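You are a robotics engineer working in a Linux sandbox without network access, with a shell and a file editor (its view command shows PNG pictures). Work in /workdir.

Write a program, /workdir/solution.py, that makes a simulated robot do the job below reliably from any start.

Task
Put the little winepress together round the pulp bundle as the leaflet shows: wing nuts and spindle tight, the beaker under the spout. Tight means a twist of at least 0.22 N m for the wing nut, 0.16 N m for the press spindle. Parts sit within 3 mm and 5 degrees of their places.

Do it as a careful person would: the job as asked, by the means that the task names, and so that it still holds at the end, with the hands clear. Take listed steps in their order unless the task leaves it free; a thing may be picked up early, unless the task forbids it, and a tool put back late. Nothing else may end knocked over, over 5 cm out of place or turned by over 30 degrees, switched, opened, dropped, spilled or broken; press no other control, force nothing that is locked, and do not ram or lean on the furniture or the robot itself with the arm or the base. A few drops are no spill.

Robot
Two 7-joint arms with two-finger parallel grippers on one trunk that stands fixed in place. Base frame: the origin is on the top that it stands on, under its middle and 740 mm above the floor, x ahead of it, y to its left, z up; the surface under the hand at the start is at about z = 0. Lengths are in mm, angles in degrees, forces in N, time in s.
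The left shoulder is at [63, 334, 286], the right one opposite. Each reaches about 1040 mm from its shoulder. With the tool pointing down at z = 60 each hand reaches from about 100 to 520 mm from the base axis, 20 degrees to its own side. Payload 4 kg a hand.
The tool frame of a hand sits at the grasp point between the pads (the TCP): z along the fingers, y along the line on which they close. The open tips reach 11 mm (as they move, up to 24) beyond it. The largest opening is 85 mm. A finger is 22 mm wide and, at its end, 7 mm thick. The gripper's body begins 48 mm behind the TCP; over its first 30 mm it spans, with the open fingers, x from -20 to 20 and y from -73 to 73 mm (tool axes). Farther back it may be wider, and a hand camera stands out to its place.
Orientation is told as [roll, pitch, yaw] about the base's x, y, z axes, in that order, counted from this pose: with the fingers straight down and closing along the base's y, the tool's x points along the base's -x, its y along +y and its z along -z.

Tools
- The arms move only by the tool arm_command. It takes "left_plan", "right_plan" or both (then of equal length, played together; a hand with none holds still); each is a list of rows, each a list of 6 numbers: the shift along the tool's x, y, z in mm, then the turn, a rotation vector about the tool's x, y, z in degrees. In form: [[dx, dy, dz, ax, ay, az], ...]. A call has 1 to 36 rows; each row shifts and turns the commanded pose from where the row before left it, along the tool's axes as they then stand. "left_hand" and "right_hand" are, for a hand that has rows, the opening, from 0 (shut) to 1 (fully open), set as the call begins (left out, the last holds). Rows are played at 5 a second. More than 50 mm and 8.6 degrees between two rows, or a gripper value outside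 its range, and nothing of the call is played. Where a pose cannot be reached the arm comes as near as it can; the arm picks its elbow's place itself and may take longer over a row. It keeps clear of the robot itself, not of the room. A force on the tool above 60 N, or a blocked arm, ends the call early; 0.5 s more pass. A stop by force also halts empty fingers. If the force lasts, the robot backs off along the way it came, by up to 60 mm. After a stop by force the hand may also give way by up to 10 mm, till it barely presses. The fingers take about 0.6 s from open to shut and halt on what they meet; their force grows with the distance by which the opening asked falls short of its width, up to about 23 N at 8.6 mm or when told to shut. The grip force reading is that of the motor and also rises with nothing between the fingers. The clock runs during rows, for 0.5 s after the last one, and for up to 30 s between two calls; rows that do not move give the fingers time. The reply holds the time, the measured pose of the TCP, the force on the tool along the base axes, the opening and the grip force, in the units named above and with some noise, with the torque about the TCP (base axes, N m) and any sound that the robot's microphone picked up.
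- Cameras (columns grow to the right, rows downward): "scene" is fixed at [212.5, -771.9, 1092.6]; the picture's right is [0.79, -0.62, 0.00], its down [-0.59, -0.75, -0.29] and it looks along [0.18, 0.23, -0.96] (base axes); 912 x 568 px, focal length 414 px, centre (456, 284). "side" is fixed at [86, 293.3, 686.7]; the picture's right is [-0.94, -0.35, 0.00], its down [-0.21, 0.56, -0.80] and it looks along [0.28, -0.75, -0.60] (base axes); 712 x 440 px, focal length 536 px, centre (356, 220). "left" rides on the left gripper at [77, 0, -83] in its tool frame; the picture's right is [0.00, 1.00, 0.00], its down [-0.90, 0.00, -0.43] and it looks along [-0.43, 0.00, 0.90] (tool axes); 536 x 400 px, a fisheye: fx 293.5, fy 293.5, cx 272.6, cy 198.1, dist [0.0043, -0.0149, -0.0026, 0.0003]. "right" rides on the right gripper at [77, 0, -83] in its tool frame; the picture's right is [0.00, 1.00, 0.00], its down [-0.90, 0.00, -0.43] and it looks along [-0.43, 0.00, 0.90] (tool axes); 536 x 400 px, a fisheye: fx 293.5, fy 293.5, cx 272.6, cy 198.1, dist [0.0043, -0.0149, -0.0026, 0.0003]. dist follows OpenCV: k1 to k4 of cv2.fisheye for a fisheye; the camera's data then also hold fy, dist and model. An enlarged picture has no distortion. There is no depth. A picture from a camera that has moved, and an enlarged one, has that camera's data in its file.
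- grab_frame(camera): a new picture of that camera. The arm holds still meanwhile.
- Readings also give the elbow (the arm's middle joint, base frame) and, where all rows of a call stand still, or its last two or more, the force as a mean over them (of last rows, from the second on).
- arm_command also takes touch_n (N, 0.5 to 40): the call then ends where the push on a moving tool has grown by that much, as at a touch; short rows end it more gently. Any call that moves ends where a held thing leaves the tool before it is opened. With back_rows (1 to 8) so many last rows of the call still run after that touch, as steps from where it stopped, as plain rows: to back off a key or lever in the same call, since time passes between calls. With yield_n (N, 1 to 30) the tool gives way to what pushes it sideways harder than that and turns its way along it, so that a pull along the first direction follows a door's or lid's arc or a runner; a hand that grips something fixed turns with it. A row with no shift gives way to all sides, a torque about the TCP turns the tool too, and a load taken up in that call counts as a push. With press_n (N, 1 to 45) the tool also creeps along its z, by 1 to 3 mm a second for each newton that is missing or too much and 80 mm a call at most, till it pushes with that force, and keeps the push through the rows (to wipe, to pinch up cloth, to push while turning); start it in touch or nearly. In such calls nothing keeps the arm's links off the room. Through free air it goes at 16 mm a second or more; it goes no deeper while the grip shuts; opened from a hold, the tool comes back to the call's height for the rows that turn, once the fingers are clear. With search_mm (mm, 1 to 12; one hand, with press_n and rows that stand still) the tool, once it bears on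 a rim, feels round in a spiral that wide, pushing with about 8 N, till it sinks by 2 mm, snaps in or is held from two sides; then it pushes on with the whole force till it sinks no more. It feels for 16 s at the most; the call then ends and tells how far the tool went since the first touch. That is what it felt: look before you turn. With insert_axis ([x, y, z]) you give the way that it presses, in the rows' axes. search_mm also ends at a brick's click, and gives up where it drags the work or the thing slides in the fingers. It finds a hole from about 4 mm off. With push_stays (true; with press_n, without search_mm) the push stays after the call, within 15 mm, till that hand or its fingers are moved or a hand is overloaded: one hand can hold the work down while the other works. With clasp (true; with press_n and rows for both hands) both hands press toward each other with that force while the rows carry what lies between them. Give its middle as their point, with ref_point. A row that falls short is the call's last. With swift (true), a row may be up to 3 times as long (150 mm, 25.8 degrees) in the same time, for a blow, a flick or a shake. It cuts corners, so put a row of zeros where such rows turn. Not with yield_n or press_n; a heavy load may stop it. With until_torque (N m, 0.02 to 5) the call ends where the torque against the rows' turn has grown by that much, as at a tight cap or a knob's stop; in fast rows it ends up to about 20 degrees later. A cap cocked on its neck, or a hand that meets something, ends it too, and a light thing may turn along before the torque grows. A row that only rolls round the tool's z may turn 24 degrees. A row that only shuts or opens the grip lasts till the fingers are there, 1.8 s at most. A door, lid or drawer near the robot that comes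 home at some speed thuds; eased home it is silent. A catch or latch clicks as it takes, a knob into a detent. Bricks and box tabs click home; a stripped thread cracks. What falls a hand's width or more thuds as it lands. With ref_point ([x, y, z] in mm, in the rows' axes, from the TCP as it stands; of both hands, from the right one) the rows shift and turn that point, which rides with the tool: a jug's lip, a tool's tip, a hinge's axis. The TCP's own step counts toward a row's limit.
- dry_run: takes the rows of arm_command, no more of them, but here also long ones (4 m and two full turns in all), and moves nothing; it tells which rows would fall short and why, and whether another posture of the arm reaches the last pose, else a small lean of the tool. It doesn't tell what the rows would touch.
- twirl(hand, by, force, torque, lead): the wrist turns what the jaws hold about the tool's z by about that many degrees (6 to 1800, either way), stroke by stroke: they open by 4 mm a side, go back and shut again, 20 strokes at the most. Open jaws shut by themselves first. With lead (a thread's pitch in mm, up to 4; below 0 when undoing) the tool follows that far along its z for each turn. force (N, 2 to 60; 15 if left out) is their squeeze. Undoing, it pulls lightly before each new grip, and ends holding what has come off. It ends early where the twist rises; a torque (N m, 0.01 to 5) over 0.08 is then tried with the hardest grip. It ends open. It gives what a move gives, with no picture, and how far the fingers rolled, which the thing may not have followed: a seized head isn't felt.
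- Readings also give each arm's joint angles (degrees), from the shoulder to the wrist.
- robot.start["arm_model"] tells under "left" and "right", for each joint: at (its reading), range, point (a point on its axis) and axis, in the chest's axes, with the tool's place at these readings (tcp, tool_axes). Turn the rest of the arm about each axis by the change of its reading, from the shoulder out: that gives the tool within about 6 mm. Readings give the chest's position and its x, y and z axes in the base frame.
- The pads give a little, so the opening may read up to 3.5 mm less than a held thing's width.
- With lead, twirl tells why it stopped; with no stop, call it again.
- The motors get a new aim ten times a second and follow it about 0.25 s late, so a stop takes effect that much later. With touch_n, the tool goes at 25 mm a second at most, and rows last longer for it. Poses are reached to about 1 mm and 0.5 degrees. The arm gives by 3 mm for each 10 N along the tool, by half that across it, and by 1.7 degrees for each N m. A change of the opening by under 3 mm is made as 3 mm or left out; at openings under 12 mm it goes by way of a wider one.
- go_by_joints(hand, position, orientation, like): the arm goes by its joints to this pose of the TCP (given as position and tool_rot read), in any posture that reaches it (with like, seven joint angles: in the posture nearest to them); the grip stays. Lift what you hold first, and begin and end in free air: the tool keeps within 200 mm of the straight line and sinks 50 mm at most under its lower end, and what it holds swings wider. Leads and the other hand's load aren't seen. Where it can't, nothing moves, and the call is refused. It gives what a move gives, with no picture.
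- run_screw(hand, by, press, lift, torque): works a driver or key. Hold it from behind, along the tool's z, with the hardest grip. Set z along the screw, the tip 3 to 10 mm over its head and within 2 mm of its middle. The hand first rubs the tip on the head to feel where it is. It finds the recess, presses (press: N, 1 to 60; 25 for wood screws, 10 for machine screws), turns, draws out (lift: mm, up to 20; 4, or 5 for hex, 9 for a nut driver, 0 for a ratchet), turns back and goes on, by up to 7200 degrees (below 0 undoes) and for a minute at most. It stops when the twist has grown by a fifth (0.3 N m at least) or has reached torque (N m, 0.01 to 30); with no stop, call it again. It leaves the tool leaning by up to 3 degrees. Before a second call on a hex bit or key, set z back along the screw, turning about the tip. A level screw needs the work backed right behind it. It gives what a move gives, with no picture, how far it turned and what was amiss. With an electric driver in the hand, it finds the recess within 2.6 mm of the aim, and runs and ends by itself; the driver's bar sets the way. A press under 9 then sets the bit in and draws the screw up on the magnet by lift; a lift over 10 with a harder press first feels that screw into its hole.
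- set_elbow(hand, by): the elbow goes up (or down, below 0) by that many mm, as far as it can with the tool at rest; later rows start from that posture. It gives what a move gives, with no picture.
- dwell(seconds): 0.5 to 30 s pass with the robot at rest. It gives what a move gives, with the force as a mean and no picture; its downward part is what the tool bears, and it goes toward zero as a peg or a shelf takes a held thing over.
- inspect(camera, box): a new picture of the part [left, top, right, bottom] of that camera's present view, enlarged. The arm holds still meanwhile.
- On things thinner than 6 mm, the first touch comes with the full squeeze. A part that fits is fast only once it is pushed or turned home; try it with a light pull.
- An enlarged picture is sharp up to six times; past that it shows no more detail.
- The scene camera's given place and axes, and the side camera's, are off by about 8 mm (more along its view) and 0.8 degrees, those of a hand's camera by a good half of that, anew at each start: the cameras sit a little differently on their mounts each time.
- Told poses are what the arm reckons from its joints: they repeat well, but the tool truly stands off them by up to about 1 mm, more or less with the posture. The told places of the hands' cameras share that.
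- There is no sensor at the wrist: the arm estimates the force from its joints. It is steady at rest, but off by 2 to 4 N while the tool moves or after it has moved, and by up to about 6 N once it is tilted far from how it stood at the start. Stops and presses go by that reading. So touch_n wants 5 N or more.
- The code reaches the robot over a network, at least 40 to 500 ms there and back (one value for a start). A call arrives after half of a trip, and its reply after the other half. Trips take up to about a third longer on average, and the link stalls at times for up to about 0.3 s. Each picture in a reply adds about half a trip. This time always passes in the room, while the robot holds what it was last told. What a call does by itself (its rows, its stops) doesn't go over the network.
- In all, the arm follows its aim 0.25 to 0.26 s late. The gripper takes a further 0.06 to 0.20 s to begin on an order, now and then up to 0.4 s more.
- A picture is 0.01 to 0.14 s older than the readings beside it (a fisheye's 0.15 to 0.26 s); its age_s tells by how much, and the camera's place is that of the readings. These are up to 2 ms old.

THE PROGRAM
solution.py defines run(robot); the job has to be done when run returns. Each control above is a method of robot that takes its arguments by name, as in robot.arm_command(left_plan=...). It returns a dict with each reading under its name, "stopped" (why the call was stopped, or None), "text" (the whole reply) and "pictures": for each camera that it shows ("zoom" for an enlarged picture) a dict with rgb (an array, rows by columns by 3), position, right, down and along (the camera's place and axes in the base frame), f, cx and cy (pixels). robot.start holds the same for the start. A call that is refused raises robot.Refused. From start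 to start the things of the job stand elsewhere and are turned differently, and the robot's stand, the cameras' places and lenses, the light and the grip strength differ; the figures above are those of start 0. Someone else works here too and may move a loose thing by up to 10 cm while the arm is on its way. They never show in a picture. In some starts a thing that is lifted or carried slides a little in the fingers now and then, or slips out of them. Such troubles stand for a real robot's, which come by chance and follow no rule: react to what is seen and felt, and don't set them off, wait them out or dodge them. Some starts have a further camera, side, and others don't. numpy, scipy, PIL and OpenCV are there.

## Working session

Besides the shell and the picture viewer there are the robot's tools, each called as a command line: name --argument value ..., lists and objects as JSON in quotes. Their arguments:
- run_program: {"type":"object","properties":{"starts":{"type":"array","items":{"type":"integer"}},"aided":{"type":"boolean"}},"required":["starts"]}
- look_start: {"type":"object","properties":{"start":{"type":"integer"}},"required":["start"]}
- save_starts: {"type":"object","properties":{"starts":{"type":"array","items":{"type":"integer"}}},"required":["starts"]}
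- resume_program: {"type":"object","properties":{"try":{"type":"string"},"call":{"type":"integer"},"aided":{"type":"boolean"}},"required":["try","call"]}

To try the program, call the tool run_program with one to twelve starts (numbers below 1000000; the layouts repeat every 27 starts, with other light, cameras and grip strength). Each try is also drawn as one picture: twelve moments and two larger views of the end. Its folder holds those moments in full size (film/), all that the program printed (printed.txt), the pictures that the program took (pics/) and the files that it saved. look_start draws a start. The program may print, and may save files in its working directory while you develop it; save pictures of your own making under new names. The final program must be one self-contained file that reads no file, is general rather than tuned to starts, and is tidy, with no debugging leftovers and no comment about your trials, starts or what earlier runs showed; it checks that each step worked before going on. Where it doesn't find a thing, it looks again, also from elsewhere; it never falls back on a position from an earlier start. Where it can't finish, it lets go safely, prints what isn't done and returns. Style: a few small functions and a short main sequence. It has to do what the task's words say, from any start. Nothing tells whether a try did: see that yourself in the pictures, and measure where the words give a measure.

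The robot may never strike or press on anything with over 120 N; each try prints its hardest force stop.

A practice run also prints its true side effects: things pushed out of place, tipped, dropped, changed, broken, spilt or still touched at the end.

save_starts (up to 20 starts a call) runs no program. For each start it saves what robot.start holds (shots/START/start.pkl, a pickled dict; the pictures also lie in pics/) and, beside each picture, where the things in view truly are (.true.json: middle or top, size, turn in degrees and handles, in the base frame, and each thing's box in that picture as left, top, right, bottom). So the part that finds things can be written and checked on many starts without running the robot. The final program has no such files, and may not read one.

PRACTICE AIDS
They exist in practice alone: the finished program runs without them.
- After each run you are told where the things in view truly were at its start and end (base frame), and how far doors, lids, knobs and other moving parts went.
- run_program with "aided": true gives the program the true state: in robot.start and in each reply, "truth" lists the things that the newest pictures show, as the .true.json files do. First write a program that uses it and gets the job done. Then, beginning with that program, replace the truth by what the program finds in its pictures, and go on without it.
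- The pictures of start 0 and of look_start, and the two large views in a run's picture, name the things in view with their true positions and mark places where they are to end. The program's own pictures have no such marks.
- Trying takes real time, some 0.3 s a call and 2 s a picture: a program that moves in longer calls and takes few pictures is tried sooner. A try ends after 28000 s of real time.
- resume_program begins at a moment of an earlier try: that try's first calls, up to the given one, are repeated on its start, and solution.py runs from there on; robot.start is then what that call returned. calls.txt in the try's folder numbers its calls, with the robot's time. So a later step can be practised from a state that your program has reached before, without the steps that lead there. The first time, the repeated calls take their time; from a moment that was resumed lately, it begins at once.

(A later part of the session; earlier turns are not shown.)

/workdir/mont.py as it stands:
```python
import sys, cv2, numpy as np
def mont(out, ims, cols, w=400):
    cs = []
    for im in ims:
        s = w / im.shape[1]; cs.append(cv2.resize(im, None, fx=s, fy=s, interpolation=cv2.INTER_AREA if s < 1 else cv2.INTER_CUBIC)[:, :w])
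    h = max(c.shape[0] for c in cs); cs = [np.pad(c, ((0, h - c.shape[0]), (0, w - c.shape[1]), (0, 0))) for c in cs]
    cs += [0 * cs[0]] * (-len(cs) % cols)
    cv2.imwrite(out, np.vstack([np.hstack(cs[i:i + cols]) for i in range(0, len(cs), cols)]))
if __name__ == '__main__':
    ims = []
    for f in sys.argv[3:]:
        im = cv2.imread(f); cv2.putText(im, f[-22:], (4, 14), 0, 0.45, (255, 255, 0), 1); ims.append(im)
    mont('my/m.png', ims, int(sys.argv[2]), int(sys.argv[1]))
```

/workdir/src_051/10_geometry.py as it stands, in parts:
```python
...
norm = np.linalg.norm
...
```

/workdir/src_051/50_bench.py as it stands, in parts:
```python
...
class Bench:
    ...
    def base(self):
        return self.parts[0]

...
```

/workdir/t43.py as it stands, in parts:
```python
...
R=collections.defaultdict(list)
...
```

run_program --starts '[188,189,190,191,192,193,194,195,196,197,198,199]'

```text
start 188: the program ran to its end; ended at 1413 s after 625 calls; force stops 0; side effects: none; picture: runs/051_start188/film.png
truly, at the start (base frame, mm): winepress base middle [305.0, -86.0, 101.0], turned -1.0 degrees; oak stave middle [128.0, 205.0, 52.0], turned -79.0 degrees; oak stave middle [138.0, 154.0, 52.0], turned -79.0 degrees; oak stave middle [148.0, 103.0, 52.0], turned -79.0 degrees; oak stave middle [175.0, 214.0, 52.0], turned -79.0 degrees; oak stave middle [185.0, 163.0, 52.0], turned -79.0 degrees; oak stave middle [195.0, 112.0, 52.0], turned -79.0 degrees; oak stave middle [222.0, 223.0, 52.0], turned -79.0 degrees; oak stave middle [232.0, 172.0, 52.0], turned -79.0 degrees; oak stave middle [242.0, 121.0, 52.0], turned -79.0 degrees; tied pulp bundle middle [257.0, -313.0, 33.0], turned 98.0 degrees; steel hoop middle [407.0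, 147.0, 10.0], turned -160.0 degrees; wooden follower middle [167.0, -510.0, 22.0], turned -66.0 degrees; crossbeam middle [635.0, -414.0, 9.0], turned -85.0 degrees; juice beaker middle [137.0, -255.0, 19.0], turned -20.0 degrees; wing nut middle [386.0, -299.0, 10.0], turned 103.0 degrees
truly, at the end (base frame, mm): winepress base middle [305.0, -86.0, 101.0], turned 0.0 degrees; oak stave middle [344.0, -14.0, 105.0], turned 140.0 degrees; oak stave middle [305.0, 1.0, 105.0], turned 180.0 degrees; oak stave middle [267.0, -13.0, 105.0], turned -140.0 degrees; oak stave middle [246.0, -48.0, 105.0], turned 80.0 degrees; oak stave middle [285.0, -114.0, 105.0], turned 160.0 degrees; oak stave middle [325.0, -115.0, 105.0], turned -160.0 degrees; oak stave middle [363.0, -49.0, 105.0], turned -80.0 degrees; oak stave middle [253.0, -88.0, 105.0], turned -60.0 degrees; oak stave middle [357.0, -89.0, 105.0], turned -120.0 degrees; tied pulp bundle middle [304.0, -59.0, 106.0], turned 113.0 degrees; steel hoop middle [306.0, -57.0, 146.0], turned 157.0 degrees; wooden follower middle [305.0, -58.0, 136.0], turned 9.0 degrees; crossbeam middle [306.0, -58.0, 181.0], turned 180.0 degrees; juice beaker middle [304.0, -174.0, 23.0], turned -111.0 degrees; wing nut middle [180.0, -58.0, 201.0], turned -162.0 degrees
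The winepress is together.

start 189: the program ran to its end; ended at 1166 s after 574 calls; force stops 0; side effects: none; picture: runs/051_start189/film.png
truly, at the start (base frame, mm): winepress base middle [409.0, -510.0, 101.0], turned -87.0 degrees; oak stave middle [201.0, -160.0, 52.0], turned -98.0 degrees; oak stave middle [194.0, -212.0, 52.0], turned -98.0 degrees; oak stave middle [188.0, -263.0, 52.0], turned -98.0 degrees; oak stave middle [249.0, -167.0, 52.0], turned -98.0 degrees; oak stave middle [242.0, -218.0, 52.0], turned -98.0 degrees; oak stave middle [235.0, -270.0, 52.0], turned -98.0 degrees; oak stave middle [297.0, -173.0, 52.0], turned -98.0 degrees; oak stave middle [290.0, -225.0, 52.0], turned -98.0 degrees; oak stave middle [283.0, -276.0, 52.0], turned -98.0 degrees; tied pulp bundle middle [165.0, -692.0, 33.0], turned 40.0 degrees; steel hoop middle [440.0, -134.0, 10.0], turned -72.0 degrees; wooden follower middle [246.0, -850.0, 22.0], turned -82.0 degrees; crossbeam middle [555.0, -824.0, 9.0], turned -169.0 degrees; juice beaker middle [159.0, -390.0, 19.0], turned -33.0 degrees; wing nut middle [245.0, -508.0, 10.0], turned -59.0 degrees
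truly, at the end (base frame, mm): winepress base middle [409.0, -510.0, 101.0], turned -88.0 degrees; oak stave middle [381.0, -532.0, 105.0], turned 112.0 degrees; oak stave middle [481.0, -469.0, 105.0], turned 132.0 degrees; oak stave middle [445.0, -450.0, 105.0], turned 172.0 degrees; oak stave middle [496.0, -507.0, 105.0], turned 92.0 degrees; oak stave middle [409.0, -562.0, 105.0], turned 152.0 degrees; oak stave middle [449.0, -568.0, 105.0], turned -168.0 degrees; oak stave middle [380.0, -491.0, 105.0], turned 72.0 degrees; oak stave middle [484.0, -546.0, 105.0], turned 52.0 degrees; oak stave middle [404.0, -459.0, 105.0], turned 32.0 degrees; tied pulp bundle middle [436.0, -511.0, 106.0], turned -34.0 degrees; steel hoop middle [437.0, -509.0, 146.0], turned 20.0 degrees; wooden follower middle [436.0, -510.0, 136.0], turned -94.0 degrees; crossbeam middle [436.0, -510.0, 181.0], turned 92.0 degrees; juice beaker middle [322.0, -514.0, 23.0], turned -151.0 degrees; wing nut middle [431.0, -384.0, 201.0], turned 142.0 degrees
The winepress is together.

start 190: the program ran to its end; ended at 1406 s after 650 calls; force stops 0; side effects: none; picture: runs/051_start190/film.png
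truly, at the start (base frame, mm): winepress base middle [377.0, -517.0, 101.0], turned -89.0 degrees; oak stave middle [228.0, -166.0, 52.0], turned -107.0 degrees; oak stave middle [213.0, -216.0, 52.0], turned -107.0 degrees; oak stave middle [198.0, -265.0, 52.0], turned -107.0 degrees; oak stave middle [274.0, -179.0, 52.0], turned -107.0 degrees; oak stave middle [259.0, -229.0, 52.0], turned -107.0 degrees; oak stave middle [244.0, -279.0, 52.0], turned -107.0 degrees; oak stave middle [320.0, -193.0, 52.0], turned -107.0 degrees; oak stave middle [305.0, -243.0, 52.0], turned -107.0 degrees; oak stave middle [290.0, -293.0, 52.0], turned -107.0 degrees; tied pulp bundle middle [345.0, -763.0, 34.0], turned -99.0 degrees; steel hoop middle [435.0, -245.0, 10.0], turned -90.0 degrees; wooden follower middle [80.0, -817.0, 22.0], turned -103.0 degrees; crossbeam middle [652.0, -713.0, 9.0], turned 141.0 degrees; juice beaker middle [133.0, -447.0, 19.0], turned -38.0 degrees; wing nut middle [192.0, -591.0, 10.0], turned -36.0 degrees
truly, at the end (base frame, mm): winepress base middle [375.0, -518.0, 101.0], turned -90.0 degrees; oak stave middle [461.0, -518.0, 105.0], turned 90.0 degrees; oak stave middle [372.0, -569.0, 105.0], turned 150.0 degrees; oak stave middle [412.0, -459.0, 105.0], turned 170.0 degrees; oak stave middle [448.0, -556.0, 105.0], turned 50.0 degrees; oak stave middle [346.0, -538.0, 105.0], turned 109.0 degrees; oak stave middle [448.0, -480.0, 105.0], turned 130.0 degrees; oak stave middle [411.0, -577.0, 105.0], turned -171.0 degrees; oak stave middle [346.0, -497.0, 105.0], turned -110.0 degrees; oak stave middle [373.0, -466.0, 105.0], turned 30.0 degrees; tied pulp bundle middle [401.0, -518.0, 106.0], turned 170.0 degrees; steel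 hoop middle [401.0, -518.0, 146.0], turned -46.0 degrees; wooden follower middle [402.0, -517.0, 136.0], turned -119.0 degrees; crossbeam middle [402.0, -519.0, 181.0], turned 90.0 degrees; juice beaker middle [287.0, -517.0, 23.0], turned -144.0 degrees; wing nut middle [401.0, -643.0, 201.0], turned 113.0 degrees
The winepress is together.

start 191: the program ran to its end; ended at 1298 s after 615 calls; force stops 0; side effects: none; picture: runs/051_start191/film.png
truly, at the start (base frame, mm): winepress base middle [365.0, -503.0, 101.0], turned -95.0 degrees; oak stave middle [205.0, -161.0, 52.0], turned -123.0 degrees; oak stave middle [177.0, -205.0, 52.0], turned -123.0 degrees; oak stave middle [148.0, -249.0, 52.0], turned -123.0 degrees; oak stave middle [245.0, -187.0, 52.0], turned -123.0 degrees; oak stave middle [217.0, -231.0, 52.0], turned -123.0 degrees; oak stave middle [189.0, -275.0, 52.0], turned -123.0 degrees; oak stave middle [285.0, -214.0, 52.0], turned -123.0 degrees; oak stave middle [257.0, -257.0, 52.0], turned -123.0 degrees; oak stave middle [229.0, -301.0, 52.0], turned -123.0 degrees; tied pulp bundle middle [324.0, -755.0, 34.0], turned -85.0 degrees; steel hoop middle [452.0, -207.0, 10.0], turned -82.0 degrees; wooden follower middle [155.0, -909.0, 22.0], turned -158.0 degrees; crossbeam middle [445.0, -825.0, 9.0], turned -90.0 degrees; juice beaker middle [177.0, -491.0, 19.0], turned -62.0 degrees; wing nut middle [205.0, -711.0, 10.0], turned 136.0 degrees
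truly, at the end (base frame, mm): winepress base middle [364.0, -503.0, 101.0], turned -95.0 degrees; oak stave middle [334.0, -522.0, 105.0], turned 105.0 degrees; oak stave middle [397.0, -565.0, 105.0], turned -175.0 degrees; oak stave middle [406.0, -448.0, 105.0], turned 166.0 degrees; oak stave middle [433.0, -548.0, 105.0], turned -135.0 degrees; oak stave middle [357.0, -555.0, 105.0], turned 145.0 degrees; oak stave middle [439.0, -472.0, 105.0], turned 125.0 degrees; oak stave middle [337.0, -481.0, 105.0], turned 65.0 degrees; oak stave middle [366.0, -452.0, 105.0], turned -155.0 degrees; oak stave middle [450.0, -511.0, 105.0], turned 85.0 degrees; tied pulp bundle middle [390.0, -507.0, 106.0], turned -161.0 degrees; steel hoop middle [392.0, -507.0, 146.0], turned 1.0 degrees; wooden follower middle [391.0, -508.0, 136.0], turned -179.0 degrees; crossbeam middle [392.0, -507.0, 181.0], turned -95.0 degrees; juice beaker middle [275.0, -495.0, 23.0], turned -106.0 degrees; wing nut middle [402.0, -381.0, 201.0], turned -32.0 degrees
The winepress is together.

start 192: the program ran to its end; ended at 1608 s after 811 calls; force stops 0; side effects: none; picture: runs/051_start192/film.png
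truly, at the start (base frame, mm): winepress base middle [347.0, -323.0, 101.0], turned 1.0 degrees; oak stave middle [125.0, -4.0, 52.0], turned -73.0 degrees; oak stave middle [140.0, -54.0, 52.0], turned -73.0 degrees; oak stave middle [156.0, -103.0, 52.0], turned -73.0 degrees; oak stave middle [170.0, 10.0, 52.0], turned -73.0 degrees; oak stave middle [186.0, -39.0, 52.0], turned -73.0 degrees; oak stave middle [202.0, -89.0, 52.0], turned -73.0 degrees; oak stave middle [216.0, 25.0, 52.0], turned -73.0 degrees; oak stave middle [232.0, -25.0, 52.0], turned -73.0 degrees; oak stave middle [247.0, -75.0, 52.0], turned -73.0 degrees; tied pulp bundle middle [267.0, -543.0, 34.0], turned -103.0 degrees; steel hoop middle [409.0, -12.0, 10.0], turned -112.0 degrees; wooden follower middle [82.0, -671.0, 22.0], turned 145.0 degrees; crossbeam middle [572.0, -519.0, 9.0], turned 174.0 degrees; juice beaker middle [245.0, -740.0, 19.0], turned 43.0 degrees; wing nut middle [380.0, -533.0, 10.0], turned -46.0 degrees
truly, at the end (base frame, mm): winepress base middle [347.0, -323.0, 101.0], turned 1.0 degrees; oak stave middle [295.0, -327.0, 105.0], turned 122.0 degrees; oak stave middle [308.0, -251.0, 105.0], turned -139.0 degrees; oak stave middle [328.0, -353.0, 105.0], turned 161.0 degrees; oak stave middle [288.0, -287.0, 105.0], turned -99.0 degrees; oak stave middle [369.0, -352.0, 105.0], turned -159.0 degrees; oak stave middle [346.0, -236.0, 105.0], turned 1.0 degrees; oak stave middle [405.0, -284.0, 105.0], turned -79.0 degrees; oak stave middle [399.0, -325.0, 105.0], turned 61.0 degrees; oak stave middle [384.0, -250.0, 105.0], turned 141.0 degrees; tied pulp bundle middle [348.0, -296.0, 106.0], turned -162.0 degrees; steel hoop middle [347.0,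 -296.0, 146.0], turned 154.0 degrees; wooden follower middle [348.0, -295.0, 136.0], turned 131.0 degrees; crossbeam middle [347.0, -295.0, 181.0], turned -179.0 degrees; juice beaker middle [349.0, -412.0, 23.0], turned 14.0 degrees; wing nut middle [472.0, -293.0, 201.0], turned 156.0 degrees
The winepress is together.

start 193: the program ran to its end; ended at 1556 s after 657 calls; force stops 0; side effects: none; picture: runs/051_start193/film.png
truly, at the start (base frame, mm): winepress base middle [354.0, -451.0, 101.0], turned -89.0 degrees; oak stave middle [156.0, -135.0, 52.0], turned -94.0 degrees; oak stave middle [152.0, -187.0, 52.0], turned -94.0 degrees; oak stave middle [148.0, -239.0, 52.0], turned -94.0 degrees; oak stave middle [204.0, -139.0, 52.0], turned -94.0 degrees; oak stave middle [200.0, -191.0, 52.0], turned -94.0 degrees; oak stave middle [196.0, -243.0, 52.0], turned -94.0 degrees; oak stave middle [252.0, -143.0, 52.0], turned -94.0 degrees; oak stave middle [248.0, -194.0, 52.0], turned -94.0 degrees; oak stave middle [244.0, -246.0, 52.0], turned -94.0 degrees; tied pulp bundle middle [87.0, -629.0, 28.0], turned 20.0 degrees; steel hoop middle [425.0, -165.0, 10.0], turned 28.0 degrees; wooden follower middle [242.0, -896.0, 22.0], turned 22.0 degrees; crossbeam middle [445.0, -775.0, 9.0], turned -90.0 degrees; juice beaker middle [174.0, -401.0, 19.0], turned 111.0 degrees; wing nut middle [352.0, -666.0, 10.0], turned -49.0 degrees
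truly, at the end (base frame, mm): winepress base middle [354.0, -451.0, 101.0], turned -89.0 degrees; oak stave middle [325.0, -472.0, 105.0], turned 112.0 degrees; oak stave middle [392.0, -509.0, 105.0], turned -169.0 degrees; oak stave middle [390.0, -392.0, 105.0], turned 171.0 degrees; oak stave middle [427.0, -488.0, 105.0], turned -129.0 degrees; oak stave middle [352.0, -503.0, 105.0], turned 151.0 degrees; oak stave middle [425.0, -411.0, 105.0], turned 131.0 degrees; oak stave middle [324.0, -431.0, 105.0], turned 71.0 degrees; oak stave middle [350.0, -400.0, 105.0], turned -149.0 degrees; oak stave middle [440.0, -449.0, 105.0], turned 91.0 degrees; tied pulp bundle middle [381.0, -451.0, 106.0], turned 61.0 degrees; steel hoop middle [382.0, -451.0, 146.0], turned 122.0 degrees; wooden follower middle [381.0, -451.0, 136.0], turned 22.0 degrees; crossbeam middle [381.0, -450.0, 181.0], turned -89.0 degrees; juice beaker middle [266.0, -453.0, 23.0], turned 68.0 degrees; wing nut middle [378.0, -326.0, 201.0], turned 158.0 degrees
The winepress is together.

start 194: the program ran to its end; ended at 1400 s after 658 calls; force stops 0; side effects: none; picture: runs/051_start194/film.png
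truly, at the start (base frame, mm): winepress base middle [365.0, -497.0, 101.0], turned -92.0 degrees; oak stave middle [224.0, -158.0, 52.0], turned -96.0 degrees; oak stave middle [219.0, -210.0, 52.0], turned -96.0 degrees; oak stave middle [214.0, -262.0, 52.0], turned -96.0 degrees; oak stave middle [272.0, -163.0, 52.0], turned -96.0 degrees; oak stave middle [267.0, -214.0, 52.0], turned -96.0 degrees; oak stave middle [262.0, -266.0, 52.0], turned -96.0 degrees; oak stave middle [320.0, -167.0, 52.0], turned -96.0 degrees; oak stave middle [315.0, -219.0, 52.0], turned -96.0 degrees; oak stave middle [310.0, -271.0, 52.0], turned -96.0 degrees; tied pulp bundle middle [105.0, -679.0, 28.0], turned 152.0 degrees; steel hoop middle [451.0, -198.0, 10.0], turned -168.0 degrees; wooden follower middle [165.0, -929.0, 22.0], turned 180.0 degrees; crossbeam middle [573.0, -727.0, 9.0], turned -12.0 degrees; juice beaker middle [142.0, -460.0, 19.0], turned 123.0 degrees; wing nut middle [571.0, -619.0, 10.0], turned -138.0 degrees
truly, at the end (base frame, mm): winepress base middle [365.0, -498.0, 101.0], turned -93.0 degrees; oak stave middle [335.0, -517.0, 105.0], turned 108.0 degrees; oak stave middle [360.0, -549.0, 105.0], turned 147.0 degrees; oak stave middle [405.0, -441.0, 105.0], turned 167.0 degrees; oak stave middle [436.0, -539.0, 105.0], turned 47.0 degrees; oak stave middle [365.0, -446.0, 105.0], turned -153.0 degrees; oak stave middle [440.0, -463.0, 105.0], turned 127.0 degrees; oak stave middle [400.0, -558.0, 105.0], turned 7.0 degrees; oak stave middle [337.0, -476.0, 105.0], turned 67.0 degrees; oak stave middle [451.0, -502.0, 105.0], turned 87.0 degrees; tied pulp bundle middle [390.0, -498.0, 106.0], turned 90.0 degrees; steel hoop middle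 [393.0, -498.0, 146.0], turned 178.0 degrees; wooden follower middle [393.0, -498.0, 136.0], turned -145.0 degrees; crossbeam middle [393.0, -500.0, 181.0], turned -92.0 degrees; juice beaker middle [276.0, -493.0, 23.0], turned 82.0 degrees; wing nut middle [398.0, -374.0, 201.0], turned 149.0 degrees
The winepress is together.

start 195: the program ran to its end; ended at 1209 s after 648 calls; force stops 0; side effects: none; picture: runs/051_start195/film.png
truly, at the start (base frame, mm): winepress base middle [344.0, -451.0, 101.0], turned -86.0 degrees; oak stave middle [172.0, -143.0, 52.0], turned -91.0 degrees; oak stave middle [170.0, -195.0, 52.0], turned -91.0 degrees; oak stave middle [169.0, -247.0, 52.0], turned -91.0 degrees; oak stave middle [220.0, -144.0, 52.0], turned -91.0 degrees; oak stave middle [218.0, -196.0, 52.0], turned -91.0 degrees; oak stave middle [217.0, -248.0, 52.0], turned -91.0 degrees; oak stave middle [268.0, -145.0, 52.0], turned -91.0 degrees; oak stave middle [266.0, -197.0, 52.0], turned -91.0 degrees; oak stave middle [265.0, -249.0, 52.0], turned -91.0 degrees; tied pulp bundle middle [24.0, -693.0, 28.0], turned -123.0 degrees; steel hoop middle [396.0, -171.0, 10.0], turned 78.0 degrees; wooden follower middle [196.0, -852.0, 22.0], turned 177.0 degrees; crossbeam middle [533.0, -661.0, 9.0], turned -92.0 degrees; juice beaker middle [68.0, -541.0, 19.0], turned 5.0 degrees; wing nut middle [400.0, -752.0, 10.0], turned 168.0 degrees
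truly, at the end (base frame, mm): winepress base middle [344.0, -450.0, 101.0], turned -86.0 degrees; oak stave middle [317.0, -473.0, 105.0], turned 114.0 degrees; oak stave middle [414.0, -407.0, 105.0], turned 134.0 degrees; oak stave middle [377.0, -389.0, 105.0], turned 174.0 degrees; oak stave middle [430.0, -444.0, 105.0], turned 94.0 degrees; oak stave middle [345.0, -502.0, 105.0], turned 154.0 degrees; oak stave middle [386.0, -506.0, 105.0], turned -166.0 degrees; oak stave middle [314.0, -432.0, 105.0], turned 74.0 degrees; oak stave middle [419.0, -483.0, 105.0], turned 55.0 degrees; oak stave middle [338.0, -399.0, 105.0], turned -146.0 degrees; tied pulp bundle middle [371.0, -449.0, 106.0], turned -163.0 degrees; steel hoop middle [372.0, -449.0, 146.0], turned 98.0 degrees; wooden follower middle [372.0, -449.0, 136.0], turned 166.0 degrees; crossbeam middle [372.0, -449.0, 181.0], turned -86.0 degrees; juice beaker middle [254.0, -458.0, 23.0], turned -13.0 degrees; wing nut middle [380.0, -573.0, 201.0], turned 114.0 degrees
The winepress is together.

start 196: the program ran to its end; ended at 1118 s after 599 calls; force stops 0; side effects: none; picture: runs/051_start196/film.png
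truly, at the start (base frame, mm): winepress base middle [349.0, -486.0, 101.0], turned -87.0 degrees; oak stave middle [192.0, -154.0, 52.0], turned -100.0 degrees; oak stave middle [183.0, -206.0, 52.0], turned -100.0 degrees; oak stave middle [174.0, -257.0, 52.0], turned -100.0 degrees; oak stave middle [239.0, -163.0, 52.0], turned -100.0 degrees; oak stave middle [230.0, -214.0, 52.0], turned -100.0 degrees; oak stave middle [221.0, -265.0, 52.0], turned -100.0 degrees; oak stave middle [287.0, -171.0, 52.0], turned -100.0 degrees; oak stave middle [277.0, -222.0, 52.0], turned -100.0 degrees; oak stave middle [268.0, -273.0, 52.0], turned -100.0 degrees; tied pulp bundle middle [98.0, -772.0, 28.0], turned 72.0 degrees; steel hoop middle [457.0, -152.0, 10.0], turned 0.0 degrees; wooden follower middle [151.0, -921.0, 22.0], turned 24.0 degrees; crossbeam middle [507.0, -821.0, 9.0], turned -92.0 degrees; juice beaker middle [145.0, -632.0, 19.0], turned 35.0 degrees; wing nut middle [355.0, -692.0, 10.0], turned 30.0 degrees
truly, at the end (base frame, mm): winepress base middle [348.0, -487.0, 101.0], turned -87.0 degrees; oak stave middle [321.0, -508.0, 105.0], turned 113.0 degrees; oak stave middle [389.0, -544.0, 105.0], turned -167.0 degrees; oak stave middle [383.0, -426.0, 105.0], turned 173.0 degrees; oak stave middle [319.0, -468.0, 105.0], turned 73.0 degrees; oak stave middle [348.0, -538.0, 105.0], turned 152.0 degrees; oak stave middle [419.0, -445.0, 105.0], turned 133.0 degrees; oak stave middle [423.0, -521.0, 105.0], turned 53.0 degrees; oak stave middle [435.0, -482.0, 105.0], turned 93.0 degrees; oak stave middle [343.0, -435.0, 105.0], turned -146.0 degrees; tied pulp bundle middle [377.0, -485.0, 106.0], turned 15.0 degrees; steel hoop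 middle [375.0, -485.0, 146.0], turned -72.0 degrees; wooden follower middle [375.0, -485.0, 136.0], turned 13.0 degrees; crossbeam middle [376.0, -486.0, 181.0], turned -87.0 degrees; juice beaker middle [260.0, -491.0, 23.0], turned -1.0 degrees; wing nut middle [382.0, -610.0, 201.0], turned -108.0 degrees
The winepress is together.

start 197: the program ran to its end; ended at 1421 s after 642 calls; force stops 0; side effects: none; picture: runs/051_start197/film.png
truly, at the start (base frame, mm): winepress base middle [317.0, -362.0, 101.0], turned 101.0 degrees; oak stave middle [159.0, -42.0, 52.0], turned -95.0 degrees; oak stave middle [155.0, -94.0, 52.0], turned -95.0 degrees; oak stave middle [150.0, -146.0, 52.0], turned -95.0 degrees; oak stave middle [207.0, -46.0, 52.0], turned -95.0 degrees; oak stave middle [203.0, -98.0, 52.0], turned -95.0 degrees; oak stave middle [198.0, -150.0, 52.0], turned -95.0 degrees; oak stave middle [255.0, -51.0, 52.0], turned -95.0 degrees; oak stave middle [250.0, -102.0, 52.0], turned -95.0 degrees; oak stave middle [246.0, -154.0, 52.0], turned -95.0 degrees; tied pulp bundle middle [77.0, -455.0, 28.0], turned 86.0 degrees; steel hoop middle [370.0, -85.0, 10.0], turned -89.0 degrees; wooden follower middle [155.0, -775.0, 22.0], turned -86.0 degrees; crossbeam middle [399.0, -686.0, 9.0], turned -89.0 degrees; juice beaker middle [92.0, -234.0, 19.0], turned 29.0 degrees; wing nut middle [572.0, -557.0, 10.0], turned 119.0 degrees
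truly, at the end (base frame, mm): winepress base middle [317.0, -362.0, 101.0], turned 101.0 degrees; oak stave middle [291.0, -426.0, 105.0], turned -180.0 degrees; oak stave middle [341.0, -336.0, 105.0], turned 121.0 degrees; oak stave middle [310.0, -311.0, 105.0], turned 161.0 degrees; oak stave middle [269.0, -311.0, 105.0], turned -159.0 degrees; oak stave middle [349.0, -376.0, 105.0], turned -100.0 degrees; oak stave middle [252.0, -413.0, 105.0], turned 141.0 degrees; oak stave middle [238.0, -338.0, 105.0], turned -120.0 degrees; oak stave middle [231.0, -378.0, 105.0], turned 101.0 degrees; oak stave middle [329.0, -412.0, 105.0], turned -139.0 degrees; tied pulp bundle middle [288.0, -366.0, 106.0], turned 156.0 degrees; steel hoop middle [289.0, -366.0, 146.0], turned -139.0 degrees; wooden follower middle [290.0, -366.0, 136.0], turned -106.0 degrees; crossbeam middle [291.0, -367.0, 181.0], turned -79.0 degrees; juice beaker middle [404.0, -345.0, 23.0], turned 35.0 degrees; wing nut middle [266.0, -244.0, 201.0], turned -179.0 degrees
The winepress is together.

start 198: the program ran to its end; ended at 1410 s after 635 calls; force stops 0; side effects: none; picture: runs/051_start198/film.png
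truly, at the start (base frame, mm): winepress base middle [344.0, -376.0, 101.0], turned -95.0 degrees; oak stave middle [171.0, 13.0, 52.0], turned -112.0 degrees; oak stave middle [152.0, -35.0, 52.0], turned -112.0 degrees; oak stave middle [132.0, -83.0, 52.0], turned -112.0 degrees; oak stave middle [216.0, -5.0, 52.0], turned -112.0 degrees; oak stave middle [196.0, -54.0, 52.0], turned -112.0 degrees; oak stave middle [176.0, -102.0, 52.0], turned -112.0 degrees; oak stave middle [260.0, -24.0, 52.0], turned -112.0 degrees; oak stave middle [240.0, -72.0, 52.0], turned -112.0 degrees; oak stave middle [220.0, -120.0, 52.0], turned -112.0 degrees; tied pulp bundle middle [65.0, -572.0, 28.0], turned 159.0 degrees; steel hoop middle [390.0, -107.0, 10.0], turned -101.0 degrees; wooden follower middle [215.0, -762.0, 22.0], turned -82.0 degrees; crossbeam middle [516.0, -652.0, 9.0], turned -1.0 degrees; juice beaker middle [137.0, -441.0, 19.0], turned -42.0 degrees; wing nut middle [549.0, -532.0, 10.0], turned 151.0 degrees
truly, at the end (base frame, mm): winepress base middle [344.0, -376.0, 101.0], turned -95.0 degrees; oak stave middle [386.0, -321.0, 105.0], turned 165.0 degrees; oak stave middle [314.0, -393.0, 105.0], turned 105.0 degrees; oak stave middle [346.0, -324.0, 105.0], turned -155.0 degrees; oak stave middle [431.0, -383.0, 105.0], turned 84.0 degrees; oak stave middle [413.0, -420.0, 105.0], turned -135.0 degrees; oak stave middle [337.0, -426.0, 105.0], turned 145.0 degrees; oak stave middle [376.0, -437.0, 105.0], turned -176.0 degrees; oak stave middle [317.0, -352.0, 105.0], turned -115.0 degrees; oak stave middle [420.0, -344.0, 105.0], turned 125.0 degrees; tied pulp bundle middle [371.0, -377.0, 106.0], turned -162.0 degrees; steel hoop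 middle [373.0, -377.0, 146.0], turned -135.0 degrees; wooden follower middle [372.0, -377.0, 136.0], turned -72.0 degrees; crossbeam middle [372.0, -379.0, 181.0], turned -95.0 degrees; juice beaker middle [256.0, -367.0, 23.0], turned -76.0 degrees; wing nut middle [360.0, -503.0, 201.0], turned 117.0 degrees
The winepress is together.

start 199: the program ran to its end; ended at 1167 s after 598 calls; force stops 0; side effects: none; picture: runs/051_start199/film.png
truly, at the start (base frame, mm): winepress base middle [313.0, -460.0, 101.0], turned -90.0 degrees; oak stave middle [124.0, -128.0, 52.0], turned -90.0 degrees; oak stave middle [124.0, -180.0, 52.0], turned -90.0 degrees; oak stave middle [124.0, -232.0, 52.0], turned -90.0 degrees; oak stave middle [172.0, -129.0, 52.0], turned -90.0 degrees; oak stave middle [172.0, -181.0, 52.0], turned -90.0 degrees; oak stave middle [172.0, -233.0, 52.0], turned -90.0 degrees; oak stave middle [220.0, -129.0, 52.0], turned -90.0 degrees; oak stave middle [220.0, -181.0, 52.0], turned -90.0 degrees; oak stave middle [220.0, -233.0, 52.0], turned -90.0 degrees; tied pulp bundle middle [254.0, -736.0, 33.0], turned -86.0 degrees; steel hoop middle [372.0, -197.0, 10.0], turned -57.0 degrees; wooden follower middle [14.0, -789.0, 22.0], turned 8.0 degrees; crossbeam middle [523.0, -698.0, 9.0], turned -90.0 degrees; juice beaker middle [145.0, -432.0, 19.0], turned -75.0 degrees; wing nut middle [108.0, -568.0, 10.0], turned -45.0 degrees
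truly, at the end (base frame, mm): winepress base middle [312.0, -461.0, 101.0], turned -90.0 degrees; oak stave middle [284.0, -481.0, 105.0], turned 110.0 degrees; oak stave middle [350.0, -520.0, 105.0], turned -170.0 degrees; oak stave middle [350.0, -402.0, 105.0], turned 170.0 degrees; oak stave middle [284.0, -441.0, 105.0], turned 70.0 degrees; oak stave middle [310.0, -513.0, 105.0], turned 150.0 degrees; oak stave middle [385.0, -423.0, 105.0], turned 130.0 degrees; oak stave middle [385.0, -499.0, 105.0], turned -130.0 degrees; oak stave middle [310.0, -409.0, 105.0], turned -150.0 degrees; oak stave middle [399.0, -461.0, 105.0], turned 90.0 degrees; tied pulp bundle middle [339.0, -461.0, 106.0], turned -176.0 degrees; steel hoop middle [341.0, -461.0, 146.0], turned -116.0 degrees; wooden follower middle [340.0, -462.0, 136.0], turned -7.0 degrees; crossbeam middle [340.0, -461.0, 181.0], turned -90.0 degrees; juice beaker middle [224.0, -461.0, 23.0], turned -107.0 degrees; wing nut middle [339.0, -336.0, 201.0], turned 153.0 degrees
The winepress is together.
```

```bash
cd /workdir; cat > chk.py <<'EOF'
import numpy as np
# start: base(x,y,turn), bundle, hoop, follower, beam, beaker, nut, staves
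D={188:((305,-86,0),(304,-59),(306,-57),(305,-58),(306,-58),(304,-174),(180,-58)),
189:((409,-510,-88),(436,-511),(437,-509),(436,-510),(436,-510),(322,-514),(431,-384)),
190:((375,-518,-90),(401,-518),(401,-518),(402,-517),(402,-519),(287,-517),(401,-643)),
191:((364,-503,-95),(390,-507),(392,-507),(391,-508),(392,-507),(275,-495),(402,-381)),
192:((347,-323,1),(348,-296),(347,-296),(348,-295),(347,-295),(349,-412),(472,-293)),
193:((354,-451,-89),(381,-451),(382,-451),(381,-451),(381,-450),(266,-453),(378,-326)),
194:((365,-498,-92.5),(390,-498),(393,-498),(393,-498),(393,-500),(276,-493),(398,-374)),
195:((344,-450,-86),(371,-449),(372,-449),(372,-449),(372,-449),(254,-458),(380,-573)),
196:((348,-487,-87),(377,-485),(375,-485),(375,-485),(376,-486),(260,-491),(382,-610)),
197:((317,-362,101),(288,-366),(289,-366),(290,-366),(291,-367),(404,-345),(266,-244)),
198:((344,-376,-95),(371,-377),(373,-377),(372,-377),(372,-379),(256,-367),(360,-503)),
199:((312,-461,-90),(339,-461),(341,-461),(340,-462),(340,-461),(224,-461),(339,-336))}
for s,(b,*ps) in D.items():
    a=np.radians(b[2]); R=np.array([[np.cos(a),-np.sin(a)],[np.sin(a),np.cos(a)]]); o=np.array(b[:2])+R@[0,27.5]
    q=[R.T@(np.array(p)-o) for p in ps]; q[4]=q[4]-[0,-116]; q[5]=np.array([abs(q[5][0])-125,q[5][1]])
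    print(s,[round(float(np.linalg.norm(v)),1) for v in q])
EOF
python3 chk.py; for s in $(seq 188 199); do echo $s grabs $(grep -c grab_frame runs/051_start$s/calls.txt) joints $(grep -c go_by_joints runs/051_start$s/calls.txt) "$(cat runs/051_start$s/printed.txt)"; done; head -5 runs/051_start192/calls.txt; ls runs/051_start192/film | tail -4; ls runs/051_start192/pics | head -3
```

```text
188 [1.1, 1.8, 0.5, 1.1, 1.1, 0.5]
189 [2.0, 0.5, 1.1, 1.1, 1.7, 1.1]
190 [1.5, 1.5, 1.1, 1.1, 1.1, 1.5]
191 [2.1, 1.7, 2.6, 1.7, 0.9, 0.3]
192 [1.6, 0.7, 1.6, 0.7, 0.7, 0.6]
193 [0.7, 0.7, 0.7, 0.7, 0.7, 1.4]
194 [2.7, 1.3, 1.3, 1.0, 1.3, 0.3]
195 [1.0, 1.1, 1.1, 1.1, 2.5, 0.3]
196 [1.6, 0.7, 0.7, 0.7, 0.7, 0.4]
197 [2.4, 1.6, 1.2, 1.0, 0.2, 0.6]
198 [1.5, 2.1, 1.5, 0.9, 1.3, 0.5]
199 [0.5, 1.5, 1.1, 0.5, 0.5, 0.5]
188 grabs 11 joints 1 The winepress is together.
189 grabs 11 joints 1 The winepress is together.
190 grabs 25 joints 2 The winepress is together.
191 grabs 11 joints 1 The winepress is together.
192 grabs 29 joints 3 The winepress is together.
193 grabs 23 joints 1 The winepress is together.
194 grabs 11 joints 1 The winepress is together.
195 grabs 18 joints 1 The winepress is together.
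196 grabs 11 joints 1 The winepress is together.
197 grabs 15 joints 2 The winepress is together.
198 grabs 21 joints 1 The winepress is together.
199 grabs 8 joints 1 The winepress is together.
1 5.8 s arm_command
2 8.6 s go_by_joints
3 8.9 s dry_run
4 10.9 s arm_command
5 11.1 s grab_frame
08_986s.png
09_1153s.png
10_1423s.png
11_1608s.png
000_left.json
000_left.png
000_right.json
```

```bash
cd /workdir; for s in $(seq 188 199); do echo -n "$s: "; grep grab_frame runs/051_start$s/calls.txt | awk '{printf "%s@%d ",$1,$2}'; echo; done; python3 - <<'EOF'
import cv2, numpy as np
from mont import mont
ims=[]
for s in range(188,200):
    im=cv2.imread(f'runs/051_start{s}/film.png'); im=im[600:,640:]
    cv2.putText(im,str(s),(5,25),0,0.9,(255,255,0),2); ims.append(im)
mont('my/end051.png',ims,3,600)
EOF
ls runs/051_start192/pics | tail -8
```

```text
188: 5@13 8@18 11@21 14@24 17@28 20@31 281@555 283@557 289@569 292@576 298@588 
189: 5@11 8@13 11@16 14@18 17@20 20@23 280@491 282@493 288@503 291@509 297@518 
190: 5@12 8@15 11@18 14@21 17@24 20@28 250@490 253@493 256@496 259@499 262@502 265@506 268@520 311@595 313@597 319@608 322@613 329@640 335@651 410@781 413@785 416@788 419@790 422@794 425@796 
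191: 5@10 8@14 11@17 14@19 17@23 20@25 280@536 282@538 288@548 291@553 298@568 
192: 5@11 8@13 11@16 14@18 17@21 20@23 313@573 315@575 321@586 324@592 331@604 546@1090 549@1093 552@1095 555@1098 558@1100 561@1103 590@1174 593@1177 596@1179 599@1182 602@1185 605@1187 643@1270 646@1273 649@1275 652@1278 655@1280 658@1283 
193: 5@12 8@16 11@19 14@23 17@26 20@30 50@110 53@114 56@117 59@121 62@124 65@128 332@708 334@710 340@722 343@728 350@744 421@883 424@887 427@890 430@894 433@897 436@901 
194: 5@12 8@15 11@18 14@22 17@25 20@28 297@569 299@571 305@582 308@588 314@599 
195: 5@11 8@13 11@15 14@18 17@20 20@22 250@428 253@430 256@433 259@435 262@437 265@439 268@453 320@531 322@532 328@542 331@546 338@558 
196: 5@10 8@12 11@14 14@16 17@18 20@20 293@472 295@474 301@482 304@486 312@504 
197: 5@11 8@14 11@18 14@21 17@24 20@28 289@574 292@580 298@591 307@608 310@611 313@615 316@618 319@621 322@625 
198: 5@12 8@15 11@18 14@21 17@25 20@28 299@602 301@604 313@623 316@631 319@634 322@638 325@641 328@644 331@647 334@663 337@670 339@673 345@684 348@690 354@701 
199: 5@10 8@13 11@15 14@17 17@19 20@21 306@529 309@533 
859_zoom.json
859_zoom.png
864_zoom.json
864_zoom.png
866_zoom.json
866_zoom.png
870_zoom.json
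870_zoom.png
```

View /workdir/my/end051.png

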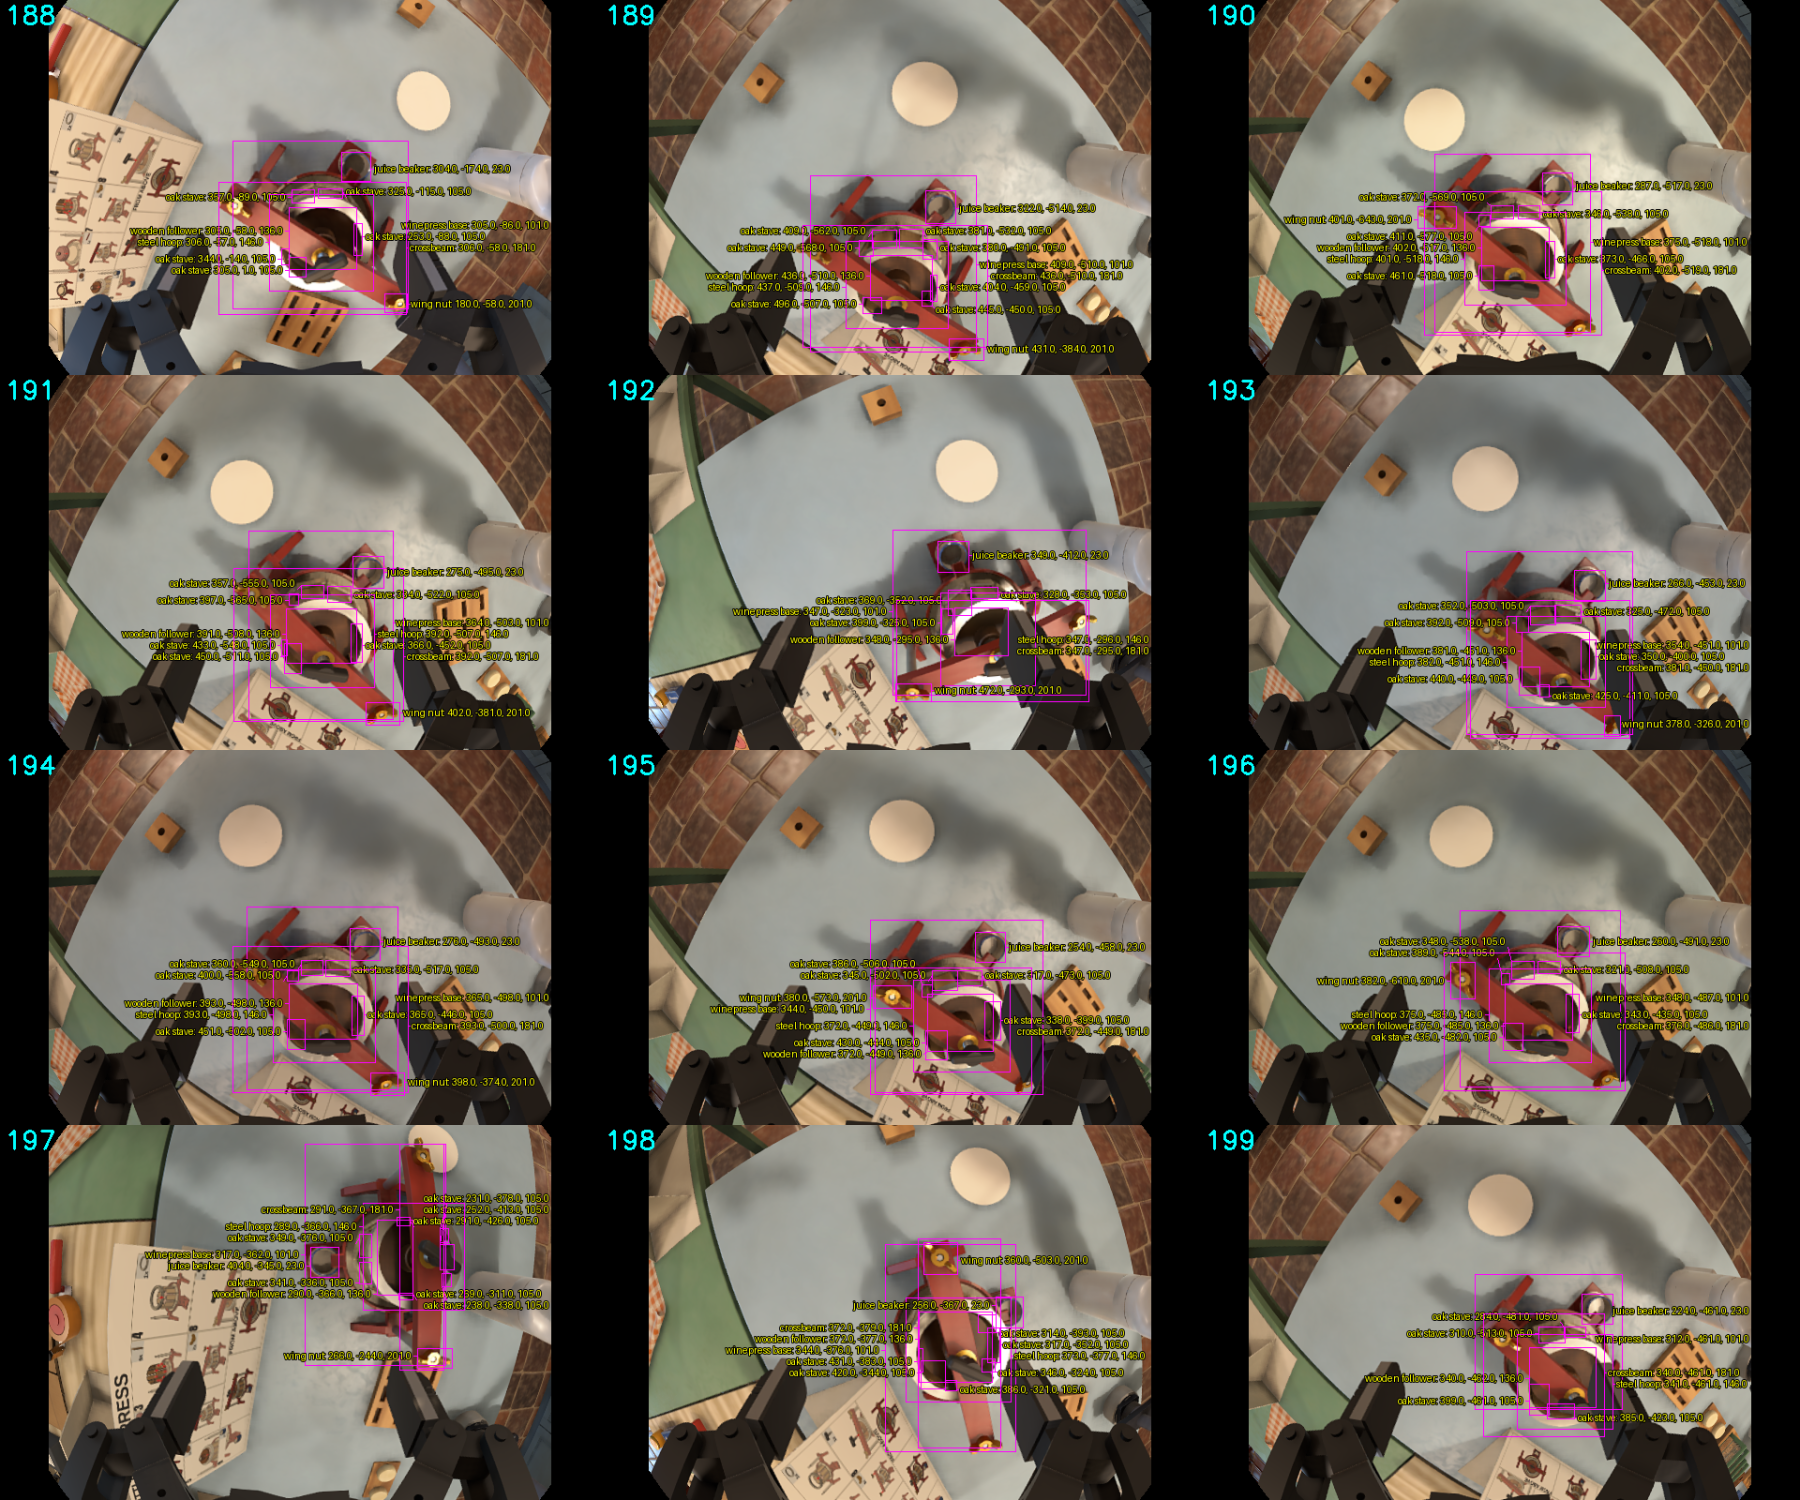

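```bash
cd /workdir; python3 - <<'EOF'
import cv2, numpy as np, glob, re
from mont import mont
ims=[]
for s,calls in {190:(250,410),192:(546,590,643),193:(50,421),195:(250,),197:(307,),198:(316,)}.items():
    L=[l.split() for l in open(f'runs/051_start{s}/calls.txt')]
    pc=[(int(l[0]),l[1],l[3]) for l in L if l[3] in('grab_frame','inspect')]
    files=[f for f in sorted(glob.glob(f'runs/051_start{s}/pics/*.png'),key=lambda f:int(f.split('/')[-1].split('_')[0])) if not f.split('/')[-1].startswith('000')]
    print(s,len(pc),len(files))
    if len(pc)!=len(files): continue
    for c in calls:
        i=[p[0] for p in pc].index(c)
        print(' ',c,[ (l[1],l[3][:6]) for l in L[pc[i-1][0]-1:c]])
        for j in (i-2,i-1,i+6,i+7):
            im=cv2.resize(cv2.imread(files[j]),(300,300)); cv2.putText(im,f'{s} t{pc[j][1]} {"before" if j<i else "after"}',(3,16),0,0.55,(255,255,0),2); ims.append(im)
if ims: mont('my/search051.png',ims,8,230)
EOF
```

```text
190 132 132
  250 [('474.5', 'inspec'), ('476.2', 'arm_co'), ('477.7', 'arm_co'), ('480.9', 'arm_co'), ('482.3', 'arm_co'), ('485.1', 'arm_co'), ('485.6', 'dry_ru'), ('489.6', 'arm_co'), ('490.0', 'grab_f')]
  410 [('759.0', 'inspec'), ('760.7', 'arm_co'), ('762.3', 'arm_co'), ('765.6', 'arm_co'), ('766.9', 'arm_co'), ('769.6', 'arm_co'), ('772.0', 'arm_co'), ('778.8', 'go_by_'), ('779.2', 'dry_ru'), ('781.5', 'arm_co'), ('781.8', 'grab_f')]
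192 163 163
  546 [('1076.7', 'inspec'), ('1078.2', 'arm_co'), ('1079.7', 'arm_co'), ('1083.1', 'arm_co'), ('1084.4', 'arm_co'), ('1085.9', 'arm_co'), ('1086.2', 'dry_ru'), ('1090.7', 'arm_co'), ('1090.9', 'grab_f')]
  590 [('1159.9', 'inspec'), ('1161.4', 'arm_co'), ('1162.8', 'arm_co'), ('1166.2', 'arm_co'), ('1167.1', 'arm_co'), ('1168.9', 'arm_co'), ('1170.4', 'arm_co'), ('1170.8', 'dry_ru'), ('1174.7', 'arm_co'), ('1174.9', 'grab_f')]
  643 [('1256.6', 'inspec'), ('1258.0', 'arm_co'), ('1259.5', 'arm_co'), ('1262.8', 'arm_co'), ('1264.0', 'arm_co'), ('1265.6', 'arm_co'), ('1266.0', 'dry_ru'), ('1270.4', 'arm_co'), ('1270.6', 'grab_f')]
193 136 136
  50 [('90.8', 'inspec'), ('92.7', 'arm_co'), ('94.4', 'arm_co'), ('97.7', 'arm_co'), ('99.3', 'arm_co'), ('102.1', 'arm_co'), ('102.8', 'dry_ru'), ('110.1', 'arm_co'), ('110.6', 'grab_f')]
  421 [('877.5', 'inspec'), ('879.0', 'dry_ru'), ('883.2', 'arm_co'), ('883.6', 'grab_f')]
195 132 132
  250 [('415.5', 'inspec'), ('416.9', 'arm_co'), ('418.3', 'arm_co'), ('421.3', 'arm_co'), ('422.5', 'arm_co'), ('424.8', 'arm_co'), ('425.1', 'dry_ru'), ('428.5', 'arm_co'), ('428.6', 'grab_f')]
197 126 126
  307 [('602.5', 'inspec'), ('604.0', 'dry_ru'), ('608.1', 'arm_co'), ('608.5', 'grab_f')]
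198 128 128
  316 [('623.2', 'grab_f'), ('627.1', 'dry_ru'), ('631.2', 'arm_co'), ('631.5', 'grab_f')]
```

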